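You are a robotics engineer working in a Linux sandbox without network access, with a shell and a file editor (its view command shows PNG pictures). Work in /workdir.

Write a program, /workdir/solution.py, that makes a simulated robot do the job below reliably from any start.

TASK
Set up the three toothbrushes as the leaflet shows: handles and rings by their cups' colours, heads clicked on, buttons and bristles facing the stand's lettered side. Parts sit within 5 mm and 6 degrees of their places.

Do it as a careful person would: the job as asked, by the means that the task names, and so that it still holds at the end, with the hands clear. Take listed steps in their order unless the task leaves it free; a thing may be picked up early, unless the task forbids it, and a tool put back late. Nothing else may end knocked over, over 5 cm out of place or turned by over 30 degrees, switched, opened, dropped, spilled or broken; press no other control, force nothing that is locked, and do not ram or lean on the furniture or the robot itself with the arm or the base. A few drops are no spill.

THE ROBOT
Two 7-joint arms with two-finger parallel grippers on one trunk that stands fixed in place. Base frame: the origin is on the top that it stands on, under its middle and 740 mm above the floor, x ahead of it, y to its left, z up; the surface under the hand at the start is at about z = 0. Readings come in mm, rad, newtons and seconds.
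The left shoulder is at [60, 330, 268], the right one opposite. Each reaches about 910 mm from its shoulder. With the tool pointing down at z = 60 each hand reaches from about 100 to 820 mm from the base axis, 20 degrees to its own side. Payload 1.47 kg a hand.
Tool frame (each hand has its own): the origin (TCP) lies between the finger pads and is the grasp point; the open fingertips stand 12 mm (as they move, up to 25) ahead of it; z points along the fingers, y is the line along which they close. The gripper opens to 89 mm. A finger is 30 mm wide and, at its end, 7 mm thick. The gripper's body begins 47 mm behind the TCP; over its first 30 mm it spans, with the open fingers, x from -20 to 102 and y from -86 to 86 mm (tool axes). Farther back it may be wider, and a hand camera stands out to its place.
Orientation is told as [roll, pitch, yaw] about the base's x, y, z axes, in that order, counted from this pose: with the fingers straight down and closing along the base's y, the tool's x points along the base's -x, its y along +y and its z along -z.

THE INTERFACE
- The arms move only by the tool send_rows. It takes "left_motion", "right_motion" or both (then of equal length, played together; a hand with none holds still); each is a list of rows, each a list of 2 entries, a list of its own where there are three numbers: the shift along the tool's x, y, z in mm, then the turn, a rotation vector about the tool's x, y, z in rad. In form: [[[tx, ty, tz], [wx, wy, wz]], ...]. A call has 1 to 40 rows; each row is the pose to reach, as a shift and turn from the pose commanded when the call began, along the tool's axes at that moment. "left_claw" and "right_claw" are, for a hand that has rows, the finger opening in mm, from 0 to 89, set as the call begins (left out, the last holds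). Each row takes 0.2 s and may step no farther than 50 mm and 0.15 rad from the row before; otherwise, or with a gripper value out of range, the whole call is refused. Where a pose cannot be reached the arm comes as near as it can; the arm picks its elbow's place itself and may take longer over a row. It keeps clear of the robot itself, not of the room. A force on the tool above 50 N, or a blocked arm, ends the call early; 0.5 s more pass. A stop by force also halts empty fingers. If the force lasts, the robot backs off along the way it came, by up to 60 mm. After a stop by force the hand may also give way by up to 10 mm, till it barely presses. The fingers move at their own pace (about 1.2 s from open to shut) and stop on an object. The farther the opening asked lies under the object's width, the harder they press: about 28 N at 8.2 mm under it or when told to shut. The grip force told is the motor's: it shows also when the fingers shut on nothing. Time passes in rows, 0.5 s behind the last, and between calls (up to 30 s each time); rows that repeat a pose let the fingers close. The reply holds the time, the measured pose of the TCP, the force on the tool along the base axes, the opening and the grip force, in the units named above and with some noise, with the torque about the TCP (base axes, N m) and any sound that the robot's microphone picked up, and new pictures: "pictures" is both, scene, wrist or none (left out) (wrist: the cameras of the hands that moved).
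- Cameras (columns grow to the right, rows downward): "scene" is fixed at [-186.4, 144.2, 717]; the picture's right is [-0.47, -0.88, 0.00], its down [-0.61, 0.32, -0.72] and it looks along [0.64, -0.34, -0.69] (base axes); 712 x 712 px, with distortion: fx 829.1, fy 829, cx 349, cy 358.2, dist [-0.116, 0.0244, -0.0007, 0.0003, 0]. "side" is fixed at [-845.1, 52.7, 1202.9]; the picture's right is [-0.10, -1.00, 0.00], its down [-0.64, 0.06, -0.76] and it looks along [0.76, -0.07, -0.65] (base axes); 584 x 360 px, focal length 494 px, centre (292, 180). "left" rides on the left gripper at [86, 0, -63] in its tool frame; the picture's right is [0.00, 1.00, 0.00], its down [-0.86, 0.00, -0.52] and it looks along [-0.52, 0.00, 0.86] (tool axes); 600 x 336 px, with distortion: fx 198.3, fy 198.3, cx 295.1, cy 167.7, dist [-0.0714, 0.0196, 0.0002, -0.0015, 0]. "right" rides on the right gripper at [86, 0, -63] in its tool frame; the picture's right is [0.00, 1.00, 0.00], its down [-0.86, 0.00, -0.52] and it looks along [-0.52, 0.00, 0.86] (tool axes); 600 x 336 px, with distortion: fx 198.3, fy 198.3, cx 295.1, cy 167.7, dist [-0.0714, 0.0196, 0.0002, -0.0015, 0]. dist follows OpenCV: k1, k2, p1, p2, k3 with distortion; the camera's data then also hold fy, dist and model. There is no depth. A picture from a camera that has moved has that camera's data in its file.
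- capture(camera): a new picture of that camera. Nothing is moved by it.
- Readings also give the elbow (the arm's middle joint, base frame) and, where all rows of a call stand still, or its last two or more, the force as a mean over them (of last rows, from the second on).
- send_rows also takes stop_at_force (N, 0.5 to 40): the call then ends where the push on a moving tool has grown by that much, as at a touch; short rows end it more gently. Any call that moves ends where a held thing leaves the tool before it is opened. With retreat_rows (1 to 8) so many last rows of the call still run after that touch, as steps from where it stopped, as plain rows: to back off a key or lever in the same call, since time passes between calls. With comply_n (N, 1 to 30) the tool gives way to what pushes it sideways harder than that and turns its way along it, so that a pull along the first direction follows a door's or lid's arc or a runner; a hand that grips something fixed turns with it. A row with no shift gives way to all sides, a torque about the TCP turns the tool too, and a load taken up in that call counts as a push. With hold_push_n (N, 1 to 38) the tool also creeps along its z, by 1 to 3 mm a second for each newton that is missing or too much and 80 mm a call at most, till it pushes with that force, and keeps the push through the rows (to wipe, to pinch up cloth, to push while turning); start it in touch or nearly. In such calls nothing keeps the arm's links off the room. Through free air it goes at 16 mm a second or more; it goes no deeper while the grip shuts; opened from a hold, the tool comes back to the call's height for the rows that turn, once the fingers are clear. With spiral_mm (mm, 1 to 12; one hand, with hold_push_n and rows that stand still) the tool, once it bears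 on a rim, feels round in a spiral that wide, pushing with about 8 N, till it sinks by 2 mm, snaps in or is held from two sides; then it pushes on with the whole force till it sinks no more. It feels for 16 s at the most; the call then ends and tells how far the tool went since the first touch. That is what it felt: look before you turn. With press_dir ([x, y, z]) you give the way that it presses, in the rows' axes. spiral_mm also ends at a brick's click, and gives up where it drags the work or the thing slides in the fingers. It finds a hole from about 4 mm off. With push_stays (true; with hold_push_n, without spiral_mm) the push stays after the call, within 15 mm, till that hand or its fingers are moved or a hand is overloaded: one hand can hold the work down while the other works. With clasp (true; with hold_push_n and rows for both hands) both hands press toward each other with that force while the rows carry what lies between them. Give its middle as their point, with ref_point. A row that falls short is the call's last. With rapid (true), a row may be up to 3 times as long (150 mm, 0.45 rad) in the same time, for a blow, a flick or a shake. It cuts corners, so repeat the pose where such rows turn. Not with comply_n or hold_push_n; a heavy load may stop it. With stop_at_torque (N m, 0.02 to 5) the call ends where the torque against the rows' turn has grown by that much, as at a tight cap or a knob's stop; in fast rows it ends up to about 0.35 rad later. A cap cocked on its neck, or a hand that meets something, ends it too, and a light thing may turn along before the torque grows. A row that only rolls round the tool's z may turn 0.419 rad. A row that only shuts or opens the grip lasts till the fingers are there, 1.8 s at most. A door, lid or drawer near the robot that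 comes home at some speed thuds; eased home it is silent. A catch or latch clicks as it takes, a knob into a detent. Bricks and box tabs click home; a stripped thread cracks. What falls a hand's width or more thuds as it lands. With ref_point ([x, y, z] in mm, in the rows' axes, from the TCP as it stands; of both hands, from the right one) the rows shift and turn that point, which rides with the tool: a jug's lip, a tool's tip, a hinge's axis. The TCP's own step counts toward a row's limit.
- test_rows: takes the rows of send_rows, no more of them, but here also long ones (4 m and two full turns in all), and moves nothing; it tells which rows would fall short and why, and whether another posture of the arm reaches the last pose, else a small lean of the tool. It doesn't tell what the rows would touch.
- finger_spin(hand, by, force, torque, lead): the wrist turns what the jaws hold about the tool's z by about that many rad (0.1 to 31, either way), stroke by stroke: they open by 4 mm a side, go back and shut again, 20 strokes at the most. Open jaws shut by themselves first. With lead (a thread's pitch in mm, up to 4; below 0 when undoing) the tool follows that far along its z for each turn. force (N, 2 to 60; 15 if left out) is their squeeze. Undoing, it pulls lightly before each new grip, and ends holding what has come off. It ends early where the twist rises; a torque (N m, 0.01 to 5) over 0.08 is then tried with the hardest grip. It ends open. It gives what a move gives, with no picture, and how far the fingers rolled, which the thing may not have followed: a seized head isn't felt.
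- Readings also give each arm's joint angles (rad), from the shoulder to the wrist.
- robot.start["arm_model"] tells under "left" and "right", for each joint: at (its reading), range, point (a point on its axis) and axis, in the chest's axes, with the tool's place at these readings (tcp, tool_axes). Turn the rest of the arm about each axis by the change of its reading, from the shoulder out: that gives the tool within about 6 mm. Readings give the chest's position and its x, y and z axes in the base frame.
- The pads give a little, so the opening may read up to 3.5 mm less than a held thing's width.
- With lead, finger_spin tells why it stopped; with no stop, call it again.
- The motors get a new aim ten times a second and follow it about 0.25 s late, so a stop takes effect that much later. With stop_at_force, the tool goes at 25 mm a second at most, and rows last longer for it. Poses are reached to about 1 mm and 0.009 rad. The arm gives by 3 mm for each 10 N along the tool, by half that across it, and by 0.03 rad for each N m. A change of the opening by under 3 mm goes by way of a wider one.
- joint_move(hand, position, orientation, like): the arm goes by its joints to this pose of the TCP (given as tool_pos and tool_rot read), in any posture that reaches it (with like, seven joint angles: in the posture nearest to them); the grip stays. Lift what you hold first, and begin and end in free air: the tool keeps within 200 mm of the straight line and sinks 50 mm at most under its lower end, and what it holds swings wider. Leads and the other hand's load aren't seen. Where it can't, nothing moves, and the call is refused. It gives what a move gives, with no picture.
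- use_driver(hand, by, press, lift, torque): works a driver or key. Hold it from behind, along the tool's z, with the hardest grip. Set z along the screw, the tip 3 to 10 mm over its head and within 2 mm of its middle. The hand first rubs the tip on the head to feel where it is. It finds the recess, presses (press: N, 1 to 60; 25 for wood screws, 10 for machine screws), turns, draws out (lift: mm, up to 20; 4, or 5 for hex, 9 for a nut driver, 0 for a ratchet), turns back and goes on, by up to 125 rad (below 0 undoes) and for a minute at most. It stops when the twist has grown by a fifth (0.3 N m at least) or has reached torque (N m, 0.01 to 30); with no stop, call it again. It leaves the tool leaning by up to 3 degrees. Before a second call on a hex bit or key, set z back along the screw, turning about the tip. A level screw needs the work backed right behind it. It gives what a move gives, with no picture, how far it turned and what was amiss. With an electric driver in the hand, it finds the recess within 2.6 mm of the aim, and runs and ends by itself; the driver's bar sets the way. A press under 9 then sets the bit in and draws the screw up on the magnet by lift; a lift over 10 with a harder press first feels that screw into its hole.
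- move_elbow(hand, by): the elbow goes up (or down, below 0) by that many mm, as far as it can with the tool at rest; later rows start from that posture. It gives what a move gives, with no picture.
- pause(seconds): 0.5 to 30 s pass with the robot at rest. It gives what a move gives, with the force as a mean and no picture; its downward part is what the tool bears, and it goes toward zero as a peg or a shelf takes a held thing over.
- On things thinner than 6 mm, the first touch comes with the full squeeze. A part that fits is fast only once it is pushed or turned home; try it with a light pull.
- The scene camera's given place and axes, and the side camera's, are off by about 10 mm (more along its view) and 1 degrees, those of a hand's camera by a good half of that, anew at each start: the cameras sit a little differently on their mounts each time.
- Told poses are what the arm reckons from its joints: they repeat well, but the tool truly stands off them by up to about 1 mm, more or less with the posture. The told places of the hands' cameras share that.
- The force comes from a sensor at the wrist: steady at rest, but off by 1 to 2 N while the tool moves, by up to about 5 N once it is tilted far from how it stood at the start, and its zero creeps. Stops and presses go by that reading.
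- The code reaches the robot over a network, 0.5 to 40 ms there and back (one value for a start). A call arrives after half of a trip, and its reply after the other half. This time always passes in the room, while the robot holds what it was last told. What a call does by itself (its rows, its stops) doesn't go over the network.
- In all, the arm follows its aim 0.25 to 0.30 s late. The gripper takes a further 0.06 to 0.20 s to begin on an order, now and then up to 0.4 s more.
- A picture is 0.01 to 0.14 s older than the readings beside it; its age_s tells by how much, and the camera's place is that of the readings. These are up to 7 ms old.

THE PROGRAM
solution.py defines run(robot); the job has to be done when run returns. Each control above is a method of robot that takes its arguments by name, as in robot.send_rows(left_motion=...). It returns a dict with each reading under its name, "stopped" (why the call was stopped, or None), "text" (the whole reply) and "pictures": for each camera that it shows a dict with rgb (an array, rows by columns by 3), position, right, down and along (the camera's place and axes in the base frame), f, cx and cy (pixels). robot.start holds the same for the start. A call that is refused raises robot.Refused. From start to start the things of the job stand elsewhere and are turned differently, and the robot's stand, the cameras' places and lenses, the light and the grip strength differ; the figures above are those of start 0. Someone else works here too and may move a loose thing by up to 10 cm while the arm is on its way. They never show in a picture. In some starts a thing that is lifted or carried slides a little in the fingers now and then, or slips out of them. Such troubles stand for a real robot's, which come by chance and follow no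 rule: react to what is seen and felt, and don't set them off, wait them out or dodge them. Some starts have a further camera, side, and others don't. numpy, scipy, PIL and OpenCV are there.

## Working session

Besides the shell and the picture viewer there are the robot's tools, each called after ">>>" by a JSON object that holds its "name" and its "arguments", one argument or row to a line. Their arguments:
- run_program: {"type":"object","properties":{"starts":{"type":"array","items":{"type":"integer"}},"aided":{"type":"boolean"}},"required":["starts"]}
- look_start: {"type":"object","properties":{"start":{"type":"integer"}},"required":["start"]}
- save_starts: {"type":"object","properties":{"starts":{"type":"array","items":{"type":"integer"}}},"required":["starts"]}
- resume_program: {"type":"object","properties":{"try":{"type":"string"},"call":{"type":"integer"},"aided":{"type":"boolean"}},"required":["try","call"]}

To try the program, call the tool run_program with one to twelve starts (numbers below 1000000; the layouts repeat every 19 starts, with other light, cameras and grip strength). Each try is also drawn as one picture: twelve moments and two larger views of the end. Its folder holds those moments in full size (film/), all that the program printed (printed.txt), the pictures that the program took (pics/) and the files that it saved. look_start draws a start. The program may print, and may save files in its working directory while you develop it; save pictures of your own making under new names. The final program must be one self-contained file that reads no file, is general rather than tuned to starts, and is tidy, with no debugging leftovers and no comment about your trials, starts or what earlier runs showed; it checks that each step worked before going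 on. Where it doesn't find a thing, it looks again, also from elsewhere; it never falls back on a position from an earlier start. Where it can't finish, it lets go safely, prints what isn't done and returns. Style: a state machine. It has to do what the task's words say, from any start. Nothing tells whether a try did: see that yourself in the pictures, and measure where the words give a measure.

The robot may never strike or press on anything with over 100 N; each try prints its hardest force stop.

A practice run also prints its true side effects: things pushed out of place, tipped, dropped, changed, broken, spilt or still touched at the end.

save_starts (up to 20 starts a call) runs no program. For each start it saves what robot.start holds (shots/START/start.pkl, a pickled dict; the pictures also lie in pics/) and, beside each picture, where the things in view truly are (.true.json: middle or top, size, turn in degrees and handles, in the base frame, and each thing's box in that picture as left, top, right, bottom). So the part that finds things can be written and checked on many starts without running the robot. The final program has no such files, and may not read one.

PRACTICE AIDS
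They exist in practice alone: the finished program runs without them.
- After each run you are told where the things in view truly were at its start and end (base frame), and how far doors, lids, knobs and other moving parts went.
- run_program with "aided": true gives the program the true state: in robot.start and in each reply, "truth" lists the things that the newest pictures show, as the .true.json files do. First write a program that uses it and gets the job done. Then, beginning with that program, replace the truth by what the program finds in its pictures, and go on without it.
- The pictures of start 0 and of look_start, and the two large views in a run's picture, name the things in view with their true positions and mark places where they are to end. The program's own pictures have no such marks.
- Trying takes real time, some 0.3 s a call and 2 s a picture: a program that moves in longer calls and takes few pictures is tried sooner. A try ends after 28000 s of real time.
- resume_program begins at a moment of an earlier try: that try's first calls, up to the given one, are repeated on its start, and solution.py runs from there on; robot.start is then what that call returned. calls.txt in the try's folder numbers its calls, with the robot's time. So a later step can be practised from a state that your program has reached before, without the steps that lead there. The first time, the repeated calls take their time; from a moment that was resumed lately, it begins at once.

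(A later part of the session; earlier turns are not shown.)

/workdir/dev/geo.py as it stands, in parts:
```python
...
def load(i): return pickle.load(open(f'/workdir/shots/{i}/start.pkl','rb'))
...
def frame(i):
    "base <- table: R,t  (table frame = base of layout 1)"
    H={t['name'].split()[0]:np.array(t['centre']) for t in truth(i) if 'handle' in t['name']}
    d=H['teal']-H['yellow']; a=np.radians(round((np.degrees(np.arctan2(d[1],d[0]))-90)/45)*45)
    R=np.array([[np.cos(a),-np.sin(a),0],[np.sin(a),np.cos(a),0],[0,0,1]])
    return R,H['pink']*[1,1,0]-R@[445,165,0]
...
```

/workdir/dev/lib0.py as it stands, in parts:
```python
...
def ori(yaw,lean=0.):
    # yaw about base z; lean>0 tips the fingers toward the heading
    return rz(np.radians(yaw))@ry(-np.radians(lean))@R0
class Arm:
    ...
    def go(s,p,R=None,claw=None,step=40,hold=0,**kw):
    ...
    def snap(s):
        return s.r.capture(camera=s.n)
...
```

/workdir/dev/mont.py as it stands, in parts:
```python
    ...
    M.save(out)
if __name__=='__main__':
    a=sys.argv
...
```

>>> {"name": "run_program", "arguments": {
  "starts": [5],
  "aided": true
}}

```text
start 5: the program ran to its end; ended at 4 s after 58 calls; force stops 0; side effects: none; picture: runs/009_start5/film.png
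truly, at the start (base frame, mm): charging stand middle [286.0, -102.0, 17.0], turned 17.0 degrees; pink toothbrush handle middle [127.0, 148.0, 88.0], turned -15.0 degrees; pink ring middle [206.0, -258.0, 4.0], turned -79.0 degrees; yellow toothbrush handle middle [177.0, 99.0, 88.0], turned -70.0 degrees; yellow ring middle [213.0, 35.0, 4.0], turned -40.0 degrees; teal toothbrush handle middle [78.0, 198.0, 88.0], turned -35.0 degrees; teal ring middle [130.0, -168.0, 4.0], turned 131.0 degrees; brush head middle [451.0, -178.0, 52.0], turned -65.0 degrees; brush head middle [494.0, -221.0, 52.0], turned -30.0 degrees; brush head middle [537.0, -263.0, 52.0], turned -10.0 degrees; leaflet middle [522.0, 35.0, 133.0], turned -38.0 degrees
truly, at the end (base frame, mm): charging stand middle [286.0, -102.0, 17.0], turned 17.0 degrees; pink toothbrush handle middle [127.0, 148.0, 88.0], turned -15.0 degrees; pink ring middle [206.0, -258.0, 4.0], turned -79.0 degrees; yellow toothbrush handle middle [177.0, 99.0, 88.0], turned -70.0 degrees; yellow ring middle [213.0, 35.0, 4.0], turned -40.0 degrees; teal toothbrush handle middle [78.0, 198.0, 88.0], turned -35.0 degrees; teal ring middle [130.0, -168.0, 4.0], turned 131.0 degrees; brush head middle [451.0, -178.0, 52.0], turned -65.0 degrees; brush head middle [494.0, -221.0, 52.0], turned -30.0 degrees; brush head middle [537.0, -263.0, 52.0], turned -10.0 degrees; leaflet middle [522.0, 35.0, 133.0], turned -38.0 degrees
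th the tool turned by [0.297, -0.175, 0.401] rad about the base axes)
pink 0 30 0.16 every row is in reach
pink 0 75 0.18 every row is in reach
pink 0 110 0.18 every row is in reach
pink 0 150 0.2 every row is in reach
pink 0 -150 0.78 row 2, 3, 4, 5 (row 2: joint 1, 7 at its end (1 is at the shoulder); short by 1.0 mm and 0.436 rad; another posture of the arm reaches the last pose)
pink 0 -90 0.18 every row is in reach
pink 0 -30 0.15 every row is in reach
pink 20 30 0.16 every row is in reach
pink 20 75 0.17 every row is in reach
pink 20 110 0.18 every row is in reach
pink 20 150 0.22 every row is in reach
pink 20 -150 0.82 row 2, 3, 4, 5 (row 2: joint 1, 7 at its end (1 is at the shoulder); short by 1.0 mm and 0.436 rad; another posture of the arm reaches the last pose)
pink 20 -90 0.76 row 5 (row 5: joint 2, 4 at its end (1 is at the shoulder); short by 25.0 mm and 0.0 rad; another posture of the arm reaches the last pose)
pink 20 -30 0.68 every row is in reach
pink 35 30 0.17 every row is in reach
pink 35 75 0.17 every row is in reach
pink 35 110 0.18 every row is in reach
pink 35 150 0.22 every row is in reach
pink 35 -150 0.84 row 2, 3, 4, 5 (row 2: joint 1, 7 at its end (1 is at the shoulder); short by 1.0 mm and 0.436 rad; another posture of the arm reaches the last pose)
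pink 35 -90 0.75 row 4, 5 (row 4: joint 2, 7 at its end (1 is at the shoulder); short by 55.0 mm and 0.0 rad; NONE; it does with the tool turned by [0.192, 0.157, -0.105] rad about the base axes)
pink 35 -30 0.67 row 5 (row 5: joint 1, 2, 4 at its end (1 is at the shoulder); short by 16.0 mm and 0.0 rad; another posture of the arm reaches the last pose)
pink 50 30 0.79 row 5 (row 5:  meet the robot's body; short by 70.0 mm and 0.0 rad; NONE; it does with the tool turned by [-0.14, -0.087, -0.192] rad about the base axes)
pink 50 75 0.2 every row is in reach
pink 50 110 0.18 every row is in reach
pink 50 150 0.24 every row is in reach
pink 50 -150 0.96 row 2, 3, 4, 5 (row 2: joint 1, 7 at its end (1 is at the shoulder); short by 1.0 mm and 0.436 rad; another posture of the arm reaches the last pose)
pink 50 -90 0.75 row 3, 4, 5 (row 3: joint 2, 7 at its end (1 is at the shoulder); short by 4.0 mm and 0.087 rad; NONE; it does with the tool turned by [0.0, 0.175, -0.192] rad about the base axes)
pink 50 -30 0.81 row 5 (row 5: joint 1, 4 at its end (1 is at the shoulder); short by 48.0 mm and 0.0 rad; NONE; it does with the tool turned by [0.122, 0.227, 0.0] rad about the base axes)
```

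```bash
cd /workdir; P=$(ls -d runs/* | tail -1); head -34 $P/printed.txt | cut -c1-200
```

```text
r [ 250 -620  330] err [-0.8 -0.2 -0.5] [-0.1 -0.2 -0.3] F [0.2, 0.0, 0.1] gap 88.8 0.0
    q [-1.382, -0.48, 0.3, 2.182, 0.141, 1.417, 3.06] [57.9, -238.0, 551.1] ["right joints allow a turn about the tool's z of: [0.0, -6.283]"]
l [330  60 330] err [-0.3  0.2 -0.3] [-0.1 -0.1 -0. ] F [0.3, -0.7, 0.0] gap 88.8 0.1
    q [0.735, -0.333, 0.044, 2.086, 0.014, 1.386, -2.37] [23.9, 358.8, 561.9] ["left joints allow a turn about the tool's z of: [0.698, -6.109]"]
teal 0 30 0.63 row 4, 5 (row 4:  meet the robot's body; short by 11.0 mm and 0.0 rad; NONE; it does with the tool turned by [0.227, 0.14, 0.0] rad about the base axes)
teal 0 75 0.72 every row is in reach
teal 0 110 0.87 every row is in reach
teal 0 150 1.15 row 5 (row 5:  meet the robot's body; short by 4.0 mm and 0.0 rad; another posture of the arm reaches the last pose)
teal 0 -150 0.9 row 2, 3, 4, 5 (row 2: joint 1, 7 at its end (1 is at the shoulder); short by 1.0 mm and 0.436 rad; NONE; it does with the tool turned by [0.227, 0.14, 0.0] rad about the base axes)
teal 0 -90 0.8 row 4, 5 (row 4:  meet the robot's body; short by 42.0 mm and 0.0 rad; NONE; it does with the tool turned by [0.367, 0.367, 0.0] rad about the base axes)
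teal 0 -30 0.63 every row is in reach
teal 20 30 0.51 every row is in reach
teal 20 75 0.19 every row is in reach
teal 20 110 0.2 every row is in reach
teal 20 150 1.01 every row is in reach
teal 20 -150 0.86 row 2, 3, 4, 5 (row 2: joint 1, 7 at its end (1 is at the shoulder); short by 1.0 mm and 0.436 rad; NONE; it does with the tool turned by [0.419, 0.244, -0.175] rad about the base ax
teal 20 -90 0.61 row 4, 5 (row 4:  meet the robot's body; short by 71.0 mm and 0.0 rad; NONE)
teal 20 -30 0.67 row 4, 5 (row 4:  meet the robot's body; short by 22.0 mm and 0.0 rad; NONE; it does with the tool turned by [0.122, 0.227, 0.0] rad about the base axes)
teal 35 30 0.72 every row is in reach
teal 35 75 0.18 every row is in reach
teal 35 110 0.2 every row is in reach
teal 35 150 0.24 every row is in reach
teal 35 -150 0.88 row 2, 3, 4, 5 (row 2: joint 1, 7 at its end (1 is at the shoulder); short by 1.0 mm and 0.436 rad; NONE; it does with the tool turned by [0.367, 0.209, -0.297] rad about the base ax
teal 35 -90 0.78 row 4, 5 (row 4: joint 2, 7 at its end (1 is at the shoulder); short by 119.0 mm and 0.0 rad; NONE)
teal 35 -30 0.8 row 4, 5 (row 4:  meet the robot's body; short by 40.0 mm and 0.0 rad; NONE; it does with the tool turned by [0.262, 0.454, 0.0] rad about the base axes)
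teal 50 30 0.82 every row is in reach
teal 50 75 0.18 every row is in reach
teal 50 110 0.19 every row is in reach
teal 50 150 0.22 every row is in reach
teal 50 -150 0.92 row 2, 3, 4, 5 (row 2: joint 1, 7 at its end (1 is at the shoulder); short by 1.0 mm and 0.436 rad; NONE; it does with the tool turned by [0.297, 0.175, -0.401] rad about the base ax
teal 50 -90 0.7 row 3, 4, 5 (row 3: joint 2, 7 at its end (1 is at the shoulder); short by 4.0 mm and 0.087 rad; NONE)
teal 50 -30 0.81 row 4, 5 (row 4:  meet the robot's body; short by 65.0 mm and 0.0 rad; NONE; it does with the tool turned by [0.297, -0.175, 0.401] rad about the base axes)
pink 0 30 0.16 every row is in reach
pink 0 75 0.18 every row is in reach
```

```bash
cd /workdir; python3 - <<'EOF'
import sys; sys.path.insert(0,'dev')
from geo import *
from PIL import Image
ims=[]
for i in range(19):
    s=load(i)
    for cn in ('left','right'):
        im=s['pictures'][cn]['rgb']; ims.append(cv2.resize(im,None,fx=.52,fy=.52,interpolation=cv2.INTER_AREA))
        f=im.astype(float); hsv=cv2.cvtColor(cv2.GaussianBlur(im,(0,0),.7),cv2.COLOR_RGB2HSV).astype(float); H=hsv[...,0]*2; S=hsv[...,1]/255; V=hsv[...,2]
        def med(m): return str(np.median(f[m],0).astype(int)).replace('  ',' ') if m.sum()>8 else '-'
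        if i%2==0: print(i,cn[0],'tab',med((H>195)&(H<235)&(S>.15)&(V>50)),'wh',med((f.min(2)>np.percentile(f.min(2),98))),'pk',med((H>315)&(H<355)&(S>.35)&(V>110)),'ye',med((H>40)&(H<60)&(S>.65)&(V>130)),'te',med((H>165)&(H<192)&(S>.5)&(V>90)),'wd',med((H>18)&(H<34)&(S>.5)&(V>80)),'dk',med(V<45))
while len(ims)%6: ims.append(ims[0]*0)
Image.fromarray(np.vstack([np.hstack(ims[k:k+6]) for k in range(0,len(ims),6)])).save('/tmp/a.png')
EOF
```

```text
0 l tab [ 78 92 108] wh [196 192 186] pk [205 121 148] ye [224 188 69] te [ 63 145 148] wd [112 80 53] dk [32 32 32]
0 r tab [ 82 97 112] wh [206 200 191] pk [193 116 138] ye [226 186 59] te [ 57 146 148] wd [142 103 66] dk [29 29 29]
2 l tab [77 84 91] wh [204 185 164] pk [199 108 122] ye [219 174 58] te [ 46 104 96] wd [117 79 50] dk [34 30 26]
2 r tab [74 81 89] wh [191 173 155] pk [189 103 119] ye [212 164 46] te [ 52 129 123] wd [125 84 51] dk [27 25 23]
4 l tab [78 87 97] wh [205 182 158] pk [145 79 94] ye [149 114 32] te [ 45 107 104] wd [112 77 48] dk [27 26 24]
4 r tab [ 88 104 118] wh [219 215 200] pk [130 75 87] ye [145 120 42] te [ 56 132 129] wd [137 101 65] dk [33 33 32]
6 l tab [ 92 106 120] wh [234 225 212] pk [238 138 163] ye [252 209 72] te [ 74 163 160] wd [154 112 71] dk [34 33 31]
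6 r tab [ 81 100 119] wh [205 208 202] pk [205 125 155] ye [227 194 65] te [ 58 143 147] wd [123 90 58] dk [34 36 37]
8 l tab [ 94 103 119] wh [226 207 197] pk [186 101 122] ye [197 149 41] te [ 57 138 139] wd [138 94 62] dk [38 35 35]
8 r tab [ 93 104 117] wh [225 210 196] pk [158 87 103] ye [141 108 34] te - wd [142 100 67] dk [36 33 31]
10 l tab [63 72 84] wh [175 164 157] pk [148 92 108] ye [175 137 54] te [ 55 118 119] wd [103 72 47] dk [28 26 25]
10 r tab [67 78 92] wh [176 170 165] pk [147 83 101] ye [196 156 50] te [ 48 119 122] wd [115 83 55] dk [26 25 25]
12 l tab [ 78 94 110] wh [205 205 197] pk [198 121 146] ye [215 184 59] te [ 57 138 141] wd [110 80 51] dk [35 35 34]
12 r tab [ 83 99 114] wh [213 210 198] pk [175 106 126] ye [155 126 31] te [ 59 136 137] wd [132 96 62] dk [33 34 33]
14 l tab [ 96 111 130] wh [230 222 213] pk [182 104 128] ye [192 153 48] te [ 51 127 131] wd [138 99 66] dk [34 34 34]
14 r tab [ 84 98 117] wh [218 214 209] pk [129 73 88] ye [145 117 39] te [ 55 131 135] wd [133 96 64] dk [33 33 33]
16 l tab [ 99 120 145] wh [227 226 224] pk [197 115 148] ye [196 163 48] te [ 50 132 140] wd [134 98 65] dk [36 37 38]
16 r tab [ 87 101 117] wh [219 210 201] pk [139 77 91] ye [156 123 37] te [ 55 131 133] wd [134 96 64] dk [35 34 32]
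18 l tab [70 83 97] wh [179 176 169] pk [151 90 108] ye [178 144 48] te [ 46 114 116] wd [107 78 50] dk [29 29 28]
18 r tab [73 80 89] wh [203 185 169] pk [169 98 111] ye [208 166 56] te [ 52 111 107] wd [127 88 56] dk [32 29 27]
```

View /tmp/a.png

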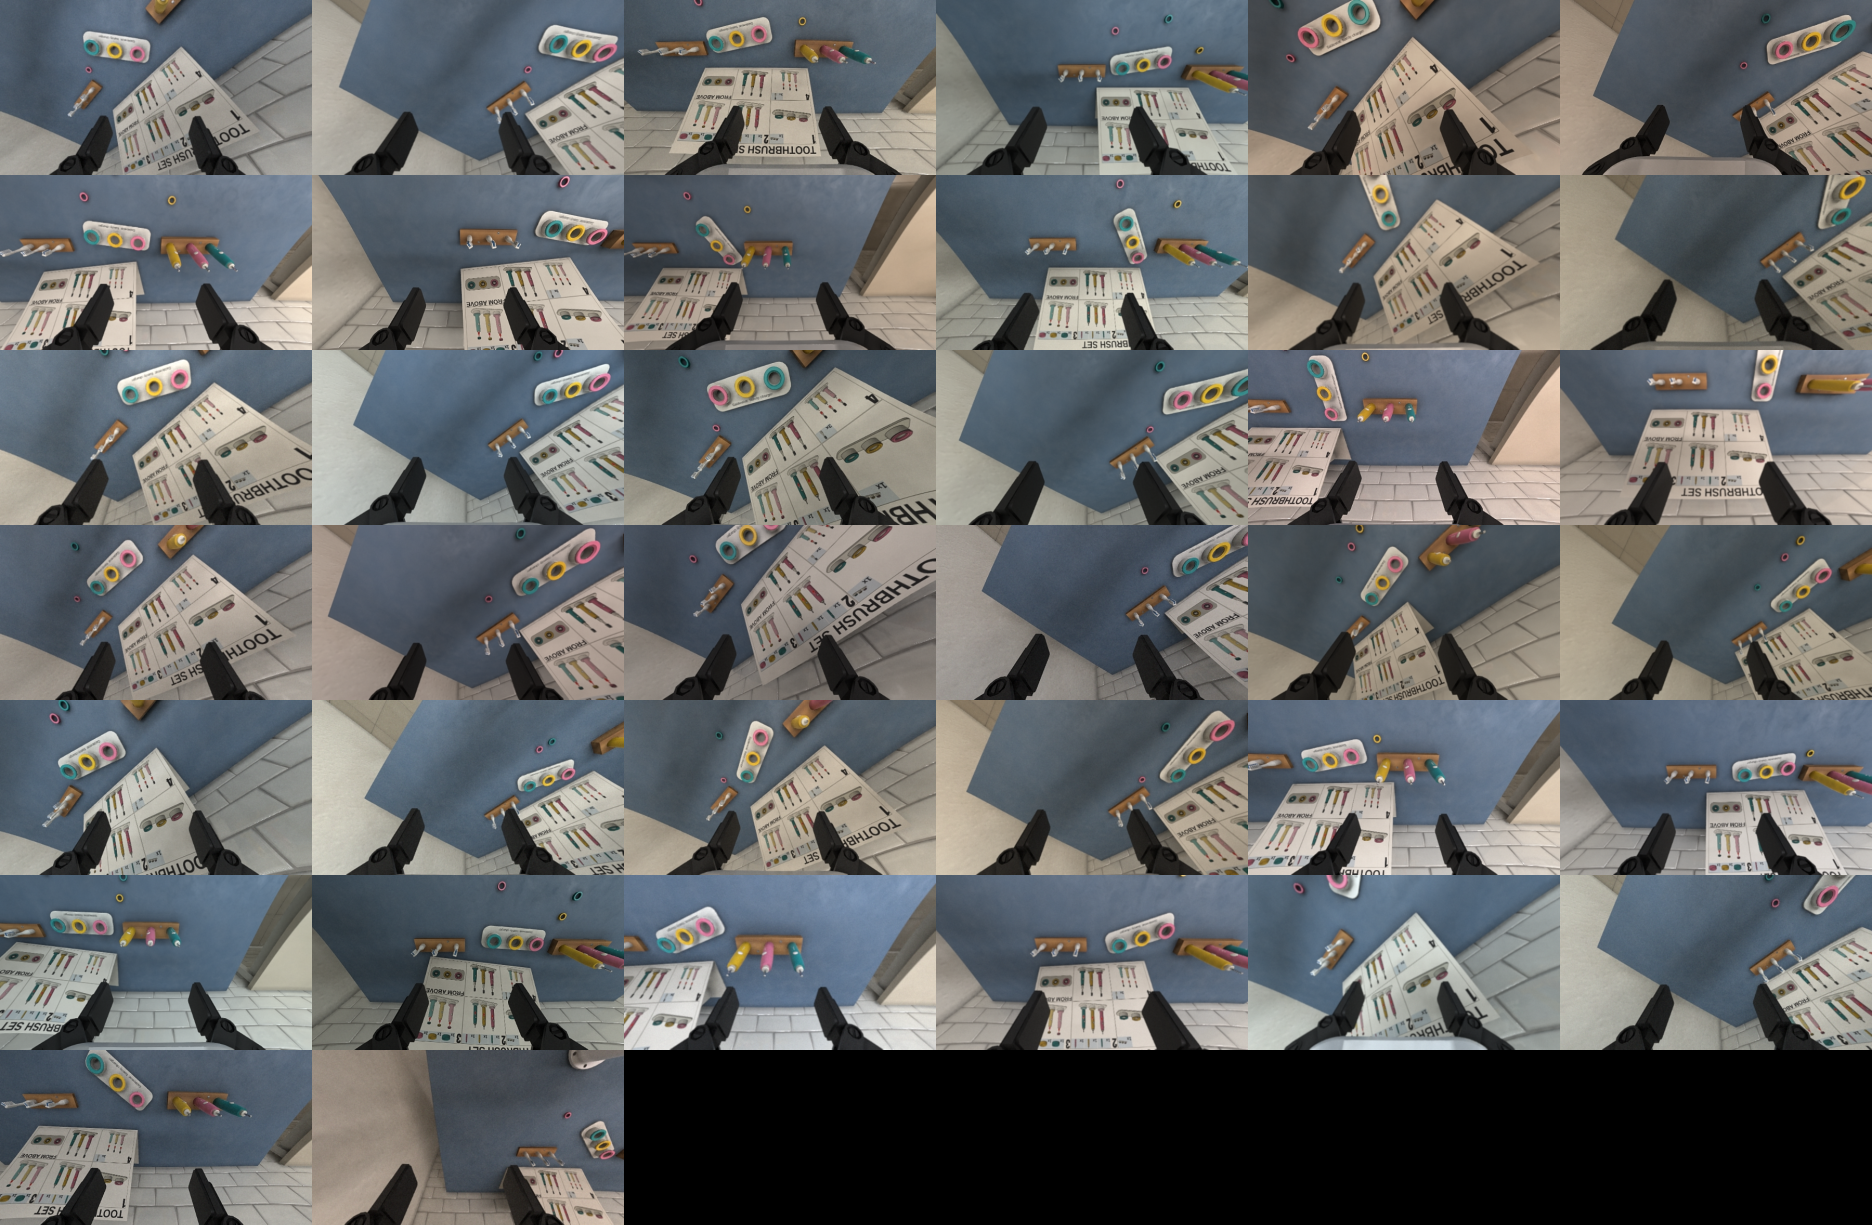

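```bash
cd /workdir; cat > dev/p1_geometry.py <<'EOF'
import itertools
from enum import Enum, auto

import cv2
import numpy as np
from scipy.spatial.transform import Rotation

UP = np.array([0.0, 0.0, 1.0])
TOOL_DOWN = np.diag([-1.0, 1.0, -1.0])
COLOURS = ("yellow", "pink", "teal")


# ----------------------------------------------------------------------------
# Geometry (mm and rad, base frame unless said otherwise)
# ----------------------------------------------------------------------------

def rad(degrees):
    return np.radians(degrees)


def wrap(angle):
    return (angle + np.pi) % (2 * np.pi) - np.pi


def norm(v):
    return np.linalg.norm(v, axis=-1)


def unit(v):
    return v / np.maximum(norm(v), 1e-9)[..., None]


def bearing(v):
    return np.arctan2(v[..., 1], v[..., 0])


def level(angle):
    """The level unit vector with this bearing."""
    return np.stack([np.cos(angle), np.sin(angle), np.zeros_like(angle, float)], -1)


def turn(x, y, z):
    """The matrix of a rotation vector."""
    return cv2.Rodrigues(np.array([x, y, z], float))[0]


def swing(a, b):
    """The shortest rotation that takes the unit vector a to b."""
    axis = np.cross(a, b)
    return turn(*unit(axis) * np.arctan2(norm(axis), a @ b))


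def aim(heading, lean=0.0):
    """Tool axes with the camera looking along heading and the fingers tipped that way by lean."""
    return turn(0, 0, heading) @ turn(0, -lean, 0) @ TOOL_DOWN


def lattice(*axes):
    """Every combination of the given coordinates, one to a row."""
    return np.stack(np.meshgrid(*axes, indexing="ij"), -1).reshape(-1, len(axes)).astype(float)


class Pose:
    """A place p and axes R (columns); calling it maps its own points to the outer frame."""

    def __init__(self, p=(0, 0, 0), R=None):
        self.p = np.array(p, float)
        self.R = np.eye(3) if R is None else R

    def __call__(self, points):
        return np.asarray(points, float) @ self.R.T + self.p

    def __matmul__(self, other):
        return Pose(self(other.p), self.R @ other.R)

    def inverse(self):
        return Pose(-self.R.T @ self.p, self.R.T)

    def local(self, points):
        return (np.asarray(points, float) - self.p) @ self.R

    def shifted(self, by):
        return Pose(self.p + by, self.R)

    def nudged(self, step, pivot=0.0):
        """Shifted and turned along its own axes, about a point on its z."""
        R = turn(*step[3:6])
        return self @ Pose(step[:3] + pivot * (UP - R[:, 2]), R)

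    def spun(self, angle):
        return Pose(self.p, self.R @ turn(0, 0, angle))

    @property
    def axis(self):
        return self.R[:, 2]

    @property
    def tilt(self):
        return np.arccos(np.clip(self.R[2, 2], -1, 1))

    @property
    def yaw(self):
        return bearing(self.R[:, 0])


def upright(p, yaw=0.0):
    return Pose(p, turn(0, 0, yaw))
EOF
cat > dev/p2_view.py <<'EOF'


# ----------------------------------------------------------------------------
# Pictures and model fitting
# ----------------------------------------------------------------------------

BENCH_RGB = np.array([84.0, 100.0, 118.0])
# Mixes of red, green and blue in which each paint stands out from its surroundings.
CHANNELS = {"pink": (1, -2, 1), "yellow": (0, 1, -1), "teal": (-1, 1, 0), "blue": (-1, 0, 1),
            "white": (0.5, 0, 0.5), "wood": (1, 0, -1)}
# Hue range (degrees) and least saturation of each paint.
PAINTS = {"pink": (305, 360, 0.25), "yellow": (39, 66, 0.5), "teal": (160, 194, 0.38),
          "wood": (15, 38, 0.35), "bench": (196, 235, 0.14), "blue": (196, 235, 0.5)}


class View:
    """A picture of a hand camera, with the tool's pose and opening at that moment."""

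    def __init__(self, picture, arm):
        self.arm, self.tool, self.gap = arm, arm.pose, arm.gap
        axes = np.column_stack([picture[k] for k in ("right", "down", "along")])
        self.told = Pose(picture["position"], Rotation.from_matrix(axes).as_matrix())
        self.focal = np.array([picture["f"], picture.get("fy", picture["f"])], float)
        self.centre = np.array([picture["cx"], picture["cy"]], float)
        self.dist = np.array(picture.get("dist", np.zeros(5)), float)
        rgb = cv2.GaussianBlur(picture["rgb"].astype(np.float32), (0, 0), 0.6)
        red, green, blue = rgb.transpose(2, 0, 1)
        bench = (blue > red + 5) & (blue > green + 2) & (green > red) & (green > 40)
        if bench.mean() > 0.05:
            rgb *= (BENCH_RGB / np.median(rgb[bench], axis=0)).astype(np.float32)
        self.rgb = rgb
        self.hsv = cv2.cvtColor(rgb, cv2.COLOR_RGB2HSV)
        self.size = np.array(rgb.shape[1::-1])

    @property
    def camera(self):
        return self.told @ self.arm.mount

    def project(self, points):
        """Pixels of the points; those behind or far beside the camera fall outside the picture."""
        q = self.camera.local(points)
        x, y = np.moveaxis(np.clip(q[..., :2] / np.maximum(q[..., 2:], 1e-3), -3, 3), -1, 0)
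        k1, k2, p1, p2, k3 = self.dist
        r2 = x * x + y * y
        gain = 1 + r2 * (k1 + r2 * (k2 + r2 * k3))
        uv = np.stack([x * gain + 2 * p1 * x * y + p2 * (r2 + 2 * x * x),
                       y * gain + 2 * p2 * x * y + p1 * (r2 + 2 * y * y)], -1)
        return np.where(q[..., 2:] > 1, uv * self.focal + self.centre, -1e3)

    def rays(self, pixels):
        matrix = np.array([[self.focal[0], 0, self.centre[0]], [0, self.focal[1], self.centre[1]], [0, 0, 1]])
        xy = cv2.undistortPoints(np.asarray(pixels, float).reshape(-1, 1, 2), matrix, self.dist)[:, 0]
        return unit(np.column_stack([xy, np.ones(len(xy))]) @ self.camera.R.T)

    def channel(self, name):
        return self.rgb @ np.array(CHANNELS[name], np.float32)

    def paint(self, name):
        """1 where the picture has this paint, else 0."""
        hue, saturation, value = self.hsv.transpose(2, 0, 1)
        if name == "white":
            return ((saturation < 0.2) & (value > 125)).astype(np.float32)
        low, high, least = PAINTS[name]
        return ((hue >= low) & (hue <= high) & (saturation > least) & (value > 45)).astype(np.float32)

    def open_area(self):
        """1 where the hand's own fingers don't hide the scene."""
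        area = np.ones(self.rgb.shape[:2], np.float32)
        for low, high in finger_boxes(self.gap):
            corners = self.project(self.tool(lattice(*zip(low, high))))
            cv2.fillConvexPoly(area, cv2.convexHull(np.round(corners).astype(np.int32)), 0)
        return area if self.arm.calibrated else cv2.erode(area, np.ones((31, 31)))


def sample(image, pixels):
    """The image's values at the pixels; 0 outside."""
    flat = pixels.reshape(-1, 2).astype(np.float32)
    rows = np.pad(flat, ((0, -len(flat) % 256 or 256), (0, 0))).reshape(-1, 256, 2)
    return cv2.remap(image, rows, None, cv2.INTER_LINEAR).ravel()[:len(flat)].reshape(pixels.shape[:-1])


class Edge:
    """A model's edge: points along it, and beside each a point on the side where the channel is high."""

    def __init__(self, channel, points, beside, valid=True):
        self.channel, self.points, self.beside = channel, points, beside
        self.valid = np.broadcast_to(valid, len(points))


def around(pose, radius, z, angles):
    return pose(level(angles) * np.asarray(radius, float)[..., None] + np.asarray(z, float)[..., None] * UP)


def arc(channel, pose, radius, z, middle, half, count, hole=False, rise=0.0):
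    """Part of a circle about the pose's z, painted inside (outside for a hole) and toward rise."""
    angles = middle + np.linspace(-half, half, count)
    return Edge(channel, around(pose, radius, z, angles),
                around(pose, radius + (0.5 if hole else -0.5), z + rise, angles))


def flanks(channel, pose, profile, heights, eye):
    """The two sides of a turned body's outline; profile lists (z, radius)."""
    z, r = np.transpose(profile)
    radius = np.interp(heights, z, r)
    slope = np.interp(heights + 0.5, z, r) - np.interp(heights - 0.5, z, r)
    eye = pose.local(eye)
    cosine = (radius + slope * (eye[2] - heights)) / max(norm(eye[:2]), 1.0)
    offset = np.arccos(np.clip(cosine, -0.99, 0.99))
    return [Edge(channel, around(pose, radius, heights, a), around(pose, radius - 0.5, heights, a),
                 np.abs(cosine) < 0.8) for a in (bearing(eye) + offset, bearing(eye) - offset)]


def end_arc(channel, pose, radius, z, outward, eye, count=12, half=1.25):
    """The arc that closes a turned body's outline at its upper (outward 1) or lower (-1) end."""
    eye = pose.local(eye)
    face_seen = (eye[2] - z) * outward > 0
    return arc(channel, pose, radius, z, bearing(eye) + np.pi * face_seen, half, count, rise=-0.5 * outward)


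def find_edges(view, edges, reach):
    """For each edge point: the picture's edge near it, its normal, and a weight (0 for none, nan if hidden)."""
    steps = np.arange(-reach - 1, reach + 1.01, 0.5)
    middles = steps[2:-2]
    area, channels, found = view.open_area(), {}, []
    for edge in edges:
        if edge.channel not in channels:
            channels[edge.channel] = view.channel(edge.channel)
        pixels = view.project(edge.points)
        normal = unit(np.gradient(pixels, axis=0))[:, ::-1] * (1, -1)
        normal *= np.sign(np.sum(normal * (pixels - view.project(edge.beside)), 1))[:, None]
        values = sample(channels[edge.channel], pixels[:, None] + normal[:, None] * steps[:, None])
        fall = (values[:, :-4] + values[:, 1:-3] - values[:, 3:-1] - values[:, 4:]) / 3
        best = np.argmax(fall * (1 - 0.4 * (middles / reach) ** 2), 1)
        inner = np.clip(best, 1, len(middles) - 2)
        before, peak, after = (fall[np.arange(len(best)), inner + k] for k in (-1, 0, 1))
        shift = middles[inner] + 0.25 * np.clip((after - before) / np.maximum(2 * peak - before - after, 1e-3), -2, 2)
        weight = np.where((best == inner) & (peak > 4), np.minimum(peak / 15, 1), 0)
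        shown = edge.valid & (sample(area, pixels + normal) > 0.9) & (sample(area, pixels) > 0.9)
        found.append((pixels + normal * shift[:, None], normal, np.where(shown, weight, np.nan)))
    return [np.concatenate(column) for column in zip(*found)]


def fit(outline, views, spread, reaches=(6, 4, 2.5, 2, 2), start=None):
    """Fits the parameters of outline(x, view) to the views' edges, with x near 0 within spread.

    Returns x and, for each view, the share of its unhidden edge points that agree.
    """
    spread = np.array(spread, float)
    x = np.zeros(len(spread)) if start is None else np.array(start, float)
    for reach in reaches:
        found = [find_edges(view, outline(x, view), reach) for view in views]
        target, normal, weight = (np.concatenate(column) for column in zip(*found))

        def misses(at):
            pixels = [view.project(np.concatenate([e.points for e in outline(at, view)])) for view in views]
            return np.sum((np.concatenate(pixels) - target) * normal, 1)

        miss = misses(x)
        slopes = np.column_stack([(misses(x + step) - miss) * 100 for step in np.diag(spread / 100)])
        for scale in (reach / 2, reach / 4, reach / 5):
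            trust = np.nan_to_num(weight) / (1 + (miss / scale) ** 2)
            step = np.linalg.solve(slopes.T * trust @ slopes + np.eye(len(x)), -slopes.T * trust @ miss - x / spread)
            x, miss = x + step * spread, miss + slopes @ step
    cuts = np.cumsum([len(w) for _, _, w in found])[:-1]
    agree = np.split((np.nan_to_num(weight) > 0) & (np.abs(miss) < 0.9), cuts)
    shown = np.split(np.isfinite(weight), cuts)
    return x, np.array([a.sum() / max(s.sum(), 0.3 * len(s)) for a, s in zip(agree, shown)])
EOF
cat > dev/tmp_fing.py <<'EOF'
def fingertip(gap):
    return np.interp(gap,[0,12,22,42,60,89],[25.3,25.3,25.0,23.7,21,12])
def finger_boxes(gap):
    tip,half=fingertip(gap),gap/2
    boxes=[((-15,half,tip-43),(15,half+7,tip)),((-15,half+4,tip-62),(15,half+15,tip-11)),((-19,half+8,tip-75),(19,half+60,tip-52))]
    return boxes+[((l[0],-h[1],l[2]),(h[0],-l[1],h[2])) for l,h in boxes]
EOF
cat > dev/off.py <<'EOF'
import sys, json, glob, pickle, os
from PIL import Image
_here=os.path.dirname(__file__)
for _f in sorted(glob.glob(_here+'/p[0-9]_*.py')): exec(open(_f).read(),globals())
if 'finger_boxes' not in globals(): exec(open(_here+'/tmp_fing.py').read(),globals())
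NOM=Pose([86,0,-63.2],np.column_stack([[0,1,0],[-.8559,0,-.5171],[-.5171,0,.8559]]))
class FakeArm:
    def __init__(s,name='x'): s.mount=Pose(); s.calibrated=False; s.name=name
def rawview(path,arm,gap):
    c=json.load(open(path+'.json')); c['rgb']=cv2.imread(path+'.png')[:,:,::-1].copy()
    arm.pose=Pose(c['position'],np.column_stack([c[k] for k in ('right','down','along')]))@NOM.inverse(); arm.gap=gap
    v=View(c,arm); v.path=path; return v
def draw(view,edges,scale=4,pad=12,box=None,reach=2):
    px=view.project(np.concatenate([e.points for e in edges])) if edges else np.zeros((0,2))
    if box is None:
        ok=(px>0).all(1)&(px<view.size).all(1); q=px[ok] if ok.any() else np.array([[300,168.]])
        lo=np.maximum(q.min(0)-pad,0).astype(int); hi=np.minimum(q.max(0)+pad,view.size).astype(int)
    else: lo=np.array(box[:2]); hi=np.array(box[2:])
    im=cv2.resize(np.clip(view.rgb[lo[1]:hi[1],lo[0]:hi[0]],0,255).astype(np.uint8),None,fx=scale,fy=scale,interpolation=cv2.INTER_CUBIC)
    if edges:
        t,n,w=find_edges(view,edges,reach)
        for p,q,ww in zip(px,t,w):
            good=ww>0 and norm(p-q)<.9
            cv2.circle(im,tuple(np.round(((p-lo+.5)*scale-.5)*4).astype(int)),5,(0,255,0) if good else ((0,0,255) if np.isnan(ww) else (255,0,0)),-1,cv2.LINE_AA,2)
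    return im
def sheet(ims,out='/tmp/a.png',W=1900):
    x=y=h=0; pos=[]
    for im in ims:
        if x+im.shape[1]>W and x>0: x=0; y+=h+2; h=0
        pos.append((x,y)); x+=im.shape[1]+2; h=max(h,im.shape[0])
    M=Image.new('RGB',(min(W,max(p[0]+i.shape[1] for p,i in zip(pos,ims))),y+h))
    for im,p in zip(ims,pos): M.paste(Image.fromarray(im),p)
    M.save(out)
np.set_printoptions(precision=2,suppress=True,linewidth=170)
EOF
cat dev/lib0.py > solution.py; cat >> solution.py <<'EOF'
def run(robot):
    L=Arm(robot,'left'); A=Arm(robot,'right')
    A.go([250,-620,330],ori(-40))
    L.go([430,-117,330],ori(0))
    def look(a,p,hd,ln=0,claw=None):
        h0=np.degrees(np.arctan2(-a.cR[1,0],-a.cR[0,0])); a.go(p,ori(hd,ln),claw=claw,hold=1); a.snap()
    for hd in (0,60,120,180,240): look(L,[400,-117,150],hd)
    for p,hd,ln in (([400,-117,90],180,0),([420,-150,150],90,-20),([380,-150,150],45,20),([380,-117,90],0,0),([330,-117,250],0,0)): look(L,p,hd,ln)
    look(L,[318,28,260],20); look(L,[318,28,200],20,0,50); look(L,[318,28,200],90); look(L,[318,28,200],-20); look(L,[318,28,200],20,25);look(L,[318,28,135],20,0)
    look(L,[318,28,135],20,0,0); L.go(L.cp,hold=5); L.snap()
    look(L,[318,28,190],20); look(L,[318,28,135.5],20); look(L,[318,28,135.5],20,0,60);L.go(L.cp,hold=3)
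    look(L,[318,28,135],30,30); look(L,[318,28,120],30,55); look(L,[318,28,80],30,60); look(L,[318,28,135],30,30); look(L,[318,28,250],30,0)
    for g in (0,12,22,35,50,70,89):
        L.go([330,-100,250],ori(0),claw=g,hold=6); L.snap()
EOF
```

```text
(no output)
```

>>> {"name": "run_program", "arguments": {
  "starts": [0],
  "aided": true
}}

```text
start 0: the program ran to its end; ended at 72 s after 69 calls; force stops 0; side effects: none; picture: runs/010_start0/film.png
truly, at the start (base frame, mm): charging stand middle [430.0, -117.0, 17.0], turned -99.0 degrees; pink toothbrush handle middle [269.0, 78.0, 88.0], turned -15.0 degrees; pink ring middle [511.0, -245.0, 4.0], turned -56.0 degrees; yellow toothbrush handle middle [318.0, 28.0, 88.0], turned -70.0 degrees; yellow ring middle [228.0, -176.0, 4.0], turned -40.0 degrees; teal toothbrush handle middle [219.0, 127.0, 88.0], turned -35.0 degrees; teal ring middle [257.0, -235.0, 4.0], turned -79.0 degrees; brush head middle [592.0, -248.0, 52.0], turned -65.0 degrees; brush head middle [636.0, -291.0, 52.0], turned -30.0 degrees; brush head middle [678.0, -334.0, 52.0], turned -10.0 degrees; leaflet middle [642.0, 26.0, 133.0], turned -45.0 degrees
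truly, at the end (base frame, mm): charging stand middle [430.0, -117.0, 17.0], turned -99.0 degrees; pink toothbrush handle middle [268.0, 77.0, 88.0], turned -14.0 degrees; pink ring middle [511.0, -245.0, 4.0], turned -56.0 degrees; yellow toothbrush handle middle [318.0, 29.0, 88.0], turned -70.0 degrees; yellow ring middle [228.0, -176.0, 4.0], turned -40.0 degrees; teal toothbrush handle middle [219.0, 127.0, 88.0], turned -35.0 degrees; teal ring middle [257.0, -235.0, 4.0], turned -79.0 degrees; brush head middle [592.0, -248.0, 52.0], turned -65.0 degrees; brush head middle [636.0, -291.0, 52.0], turned -30.0 degrees; brush head middle [678.0, -334.0, 52.0], turned -10.0 degrees; leaflet middle [642.0, 26.0, 133.0], turned -45.0 degrees
 0.  0. ] [ 0.1 -0.1  0.1] F [-0.2, -0.2, 0.3] gap 88.8 0.1
l [ 420 -150  150] err [-0.3  0.  -0.1] [ 0.   0.1 -0. ] F [0.1, -0.1, 0.0] gap 88.8 0.1
l [ 380 -150  150] err [0.2 0.  0.5] [-0.2 -0.1  0. ] F [-0.2, 0.1, 0.0] gap 88.8 0.0
l [ 380 -117   90] err [0.  0.5 0. ] [-0.1  0.1 -0.1] F [0.1, -0.2, 0.1] gap 88.8 0.0
l [ 330 -117  250] err [-0.5  0.4  0.1] [0.  0.1 0. ] F [0.0, 0.0, -0.2] gap 88.8 0.0
l [318  28 260] err [-0.2  0.6 -0.2] [-0.1  0.3 -0.2] F [0.2, 0.0, 0.0] gap 88.8 0.1
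l [318  28 200] err [ 0.3  0.1 -0.2] [-0.1  0.1 -0.2] F [-0.1, -0.3, 0.2] gap 50.1 0.2
l [318  28 200] err [0.3 0.5 0.3] [-0.1 -0.   0.1] F [0.0, -0.1, 0.0] gap 50.1 0.0
l [318  28 200] err [ 0.1  0.  -0.2] [-0.2  0.1  0. ] F [-0.2, -0.1, 0.2] gap 50.1 0.1
l [318  28 200] err [-0.3  0.2 -0.4] [ 0.1 -0.2 -0.1] F [-0.2, 0.2, 0.2] gap 50.1 0.0
l [318  28 135] err [ 0.  -0.4  0.1] [-0.3 -0.1 -0. ] F [-0.2, -0.1, 0.1] gap 50.1 0.0
l [318  28 135] err [ 0.  -0.4  0.1] [-0.3 -0.1 -0. ] F [0.0, -0.2, 0.3] gap 24.4 28.2
l [318.  28. 135.] err [ 0.  -0.4  0.1] [-0.3 -0.1 -0. ] F [-0.1, -0.2, 0.3] gap 24.4 27.6
l [318  28 190] err [-0.1 -0.2  0.2] [-0.3 -0.1  0.1] F [-0.1, -0.4, -0.9] gap 24.4 27.9
l [318.   28.  135.5] err [-0.9 -0.1 -0.4] [-0.   0.1 -0. ] F [0.1, -0.3, -1.1] gap 24.1 28.0
l [318.   28.  135.5] err [-0.9 -0.1 -0.4] [-0.   0.1 -0. ] F [-0.2, -0.2, 0.0] gap 60.5 0.0
l [318.   28.  135.5] err [-0.9 -0.1 -0.4] [-0.   0.1 -0. ] F [-0.1, -0.1, 0.0] gap 60.5 0.1
l [318  28 135] err [ 0.1  0.2 -0.3] [ 0.  -0.   0.1] F [-0.1, 0.2, 0.1] gap 60.5 0.2
l [318  28 120] err [ 0.5 -0.1  0.5] [-0.  -0.2 -0. ] F [-0.1, 0.4, 0.1] gap 60.5 0.1
l [318  28  80] err [0.  0.1 0.2] [ 0.1  0.1 -0.1] F [0.0, 0.5, 0.3] gap 60.5 0.0
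l [318  28 135] err [-0.2  0.1 -0.2] [-0.1 -0.3 -0.1] F [0.0, 0.4, 0.3] gap 60.5 0.0
l [318  28 250] err [-0.2  0.1 -0.1] [-0.2 -0.2 -0.2] F [-0.1, 0.1, -0.2] gap 60.5 0.1
l [ 330 -100  250] err [-0.2  0.2  0.2] [0.1 0.  0. ] F [-0.1, -0.2, 0.1] gap 0.0 18.7
l [ 330 -100  250] err [-0.2  0.2  0.2] [0.1 0.  0. ] F [0.1, -0.2, 0.0] gap 12.0 0.0
l [ 330 -100  250] err [-0.3  0.2  0.1] [0.1 0.  0. ] F [-0.1, -0.2, 0.2] gap 22.1 0.0
l [ 330 -100  250] err [-0.3  0.2  0.1] [0.1 0.  0. ] F [-0.1, -0.1, 0.1] gap 34.7 0.1
l [ 330 -100  250] err [-0.3  0.2  0. ] [0.1 0.  0. ] F [0.0, -0.2, 0.3] gap 50.1 0.0
l [ 330 -100  250] err [-0.3  0.2  0. ] [0.1 0.  0. ] F [0.0, -0.2, 0.3] gap 70.0 0.1
l [ 330 -100  250] err [-0.3  0.2 -0.1] [0.1 0.  0. ] F [0.0, -0.3, 0.1] gap 88.8 0.1
```

```bash
cd /workdir; cat > dev/m1.py <<'EOF'
exec(open('dev/off.py').read().replace('os.path.dirname(__file__)',"'dev'"))
P=sorted(f[:-4] for f in glob.glob('runs/010_start0/pics/*_left.png'))[1:]
gaps=[89]*11+[50]*5+[24.4]*4+[60.5]*6+[0,12,22,35,50,70,89]
arm=FakeArm(); V=[rawview(p,arm,g) for p,g in zip(P,gaps)]; print(len(P),len(gaps))
S0=upright([430,-117,0],rad(-99))@Pose([0,6,0])
def rims(st,view,sh):
    eye=view.camera.p; E=[]
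    for k,c in ((-1,'pink'),(0,'yellow'),(1,'teal')):
        cup=st@Pose([k*(75+sh[0]),0,0])
        E+=[end_arc(c,cup,24.5+sh[1],33+sh[2],1,eye),end_arc(c,cup,24.5+sh[3],29+sh[4],-1,eye)]
        b=bearing(cup.local(eye))
        e=cup.local(eye); steep=norm(e[:2])<0.8*(e[2]-34)
        a=arc(c,cup,14.8+sh[5],30+sh[6],b,1.25,10,hole=True); a.valid=np.full(10,steep)
        E+=[a,arc(c,cup,14.8+sh[5],30+sh[6],b+np.pi,1.25,10,hole=True)]
    return E
def out(x,v):
    arm.mount=Pose().nudged(x[:6]); return rims(S0.nudged([x[6],x[7],0,0,0,x[8]]),v,x[9:])
x,q=fit(out,V[:10],[5,5,5,.01,.01,.01,5,5,.05]+[.001]*7,reaches=(8,6,4,3)); print(x,q)
arm.calibrated=True
x,q=fit(out,V[:10],[5,5,5,.01,.01,.01,5,5,.05]+[1,2,.001,2,2,2,2],reaches=(3,2,2,2),start=x); print(x[:3],np.degrees(x[3:6]),x[6:8],np.degrees(x[8]),x[9:],q)
out(x,V[0])
if __name__=='__main__':
    ims=[draw(v,out(x,v),3) for v in (V[0],V[5],V[8])]
    for v in V[-7:]:
        im=draw(v,[],3,box=(170,170,430,336)); m=cv2.resize(v.open_area()[170:336,170:430],None,fx=3,fy=3); im[(m>.2)&(m<.8)]=(255,255,0); ims.append(im)
    sheet(ims[:3]+ims[3::2])
    pickle.dump(x[:6],open('/tmp/mount0L.pkl','wb'))
EOF
time python3 dev/m1.py
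```

```text
33 33
[ 4.21 -6.31 -2.67  0.01 -0.01 -0.    0.66 -0.61  0.    0.   -0.   -0.   -0.    0.   -0.   -0.  ] [0.93 0.94 0.95 0.87 0.88 0.84 0.75 0.75 0.91 0.97]
[ 3.88 -6.5  -4.61] [ 0.48 -0.23 -0.25] [ 0.51 -0.28] 0.1496129866413687 [ 1.24 -0.08  0.    0.2   1.11 -0.09 -0.19] [1.   0.99 1.   0.99 1.   0.97 1.   0.95 0.96 1.  ]
real	0m2.933s
user	0m2.841s
sys	0m0.209s
```

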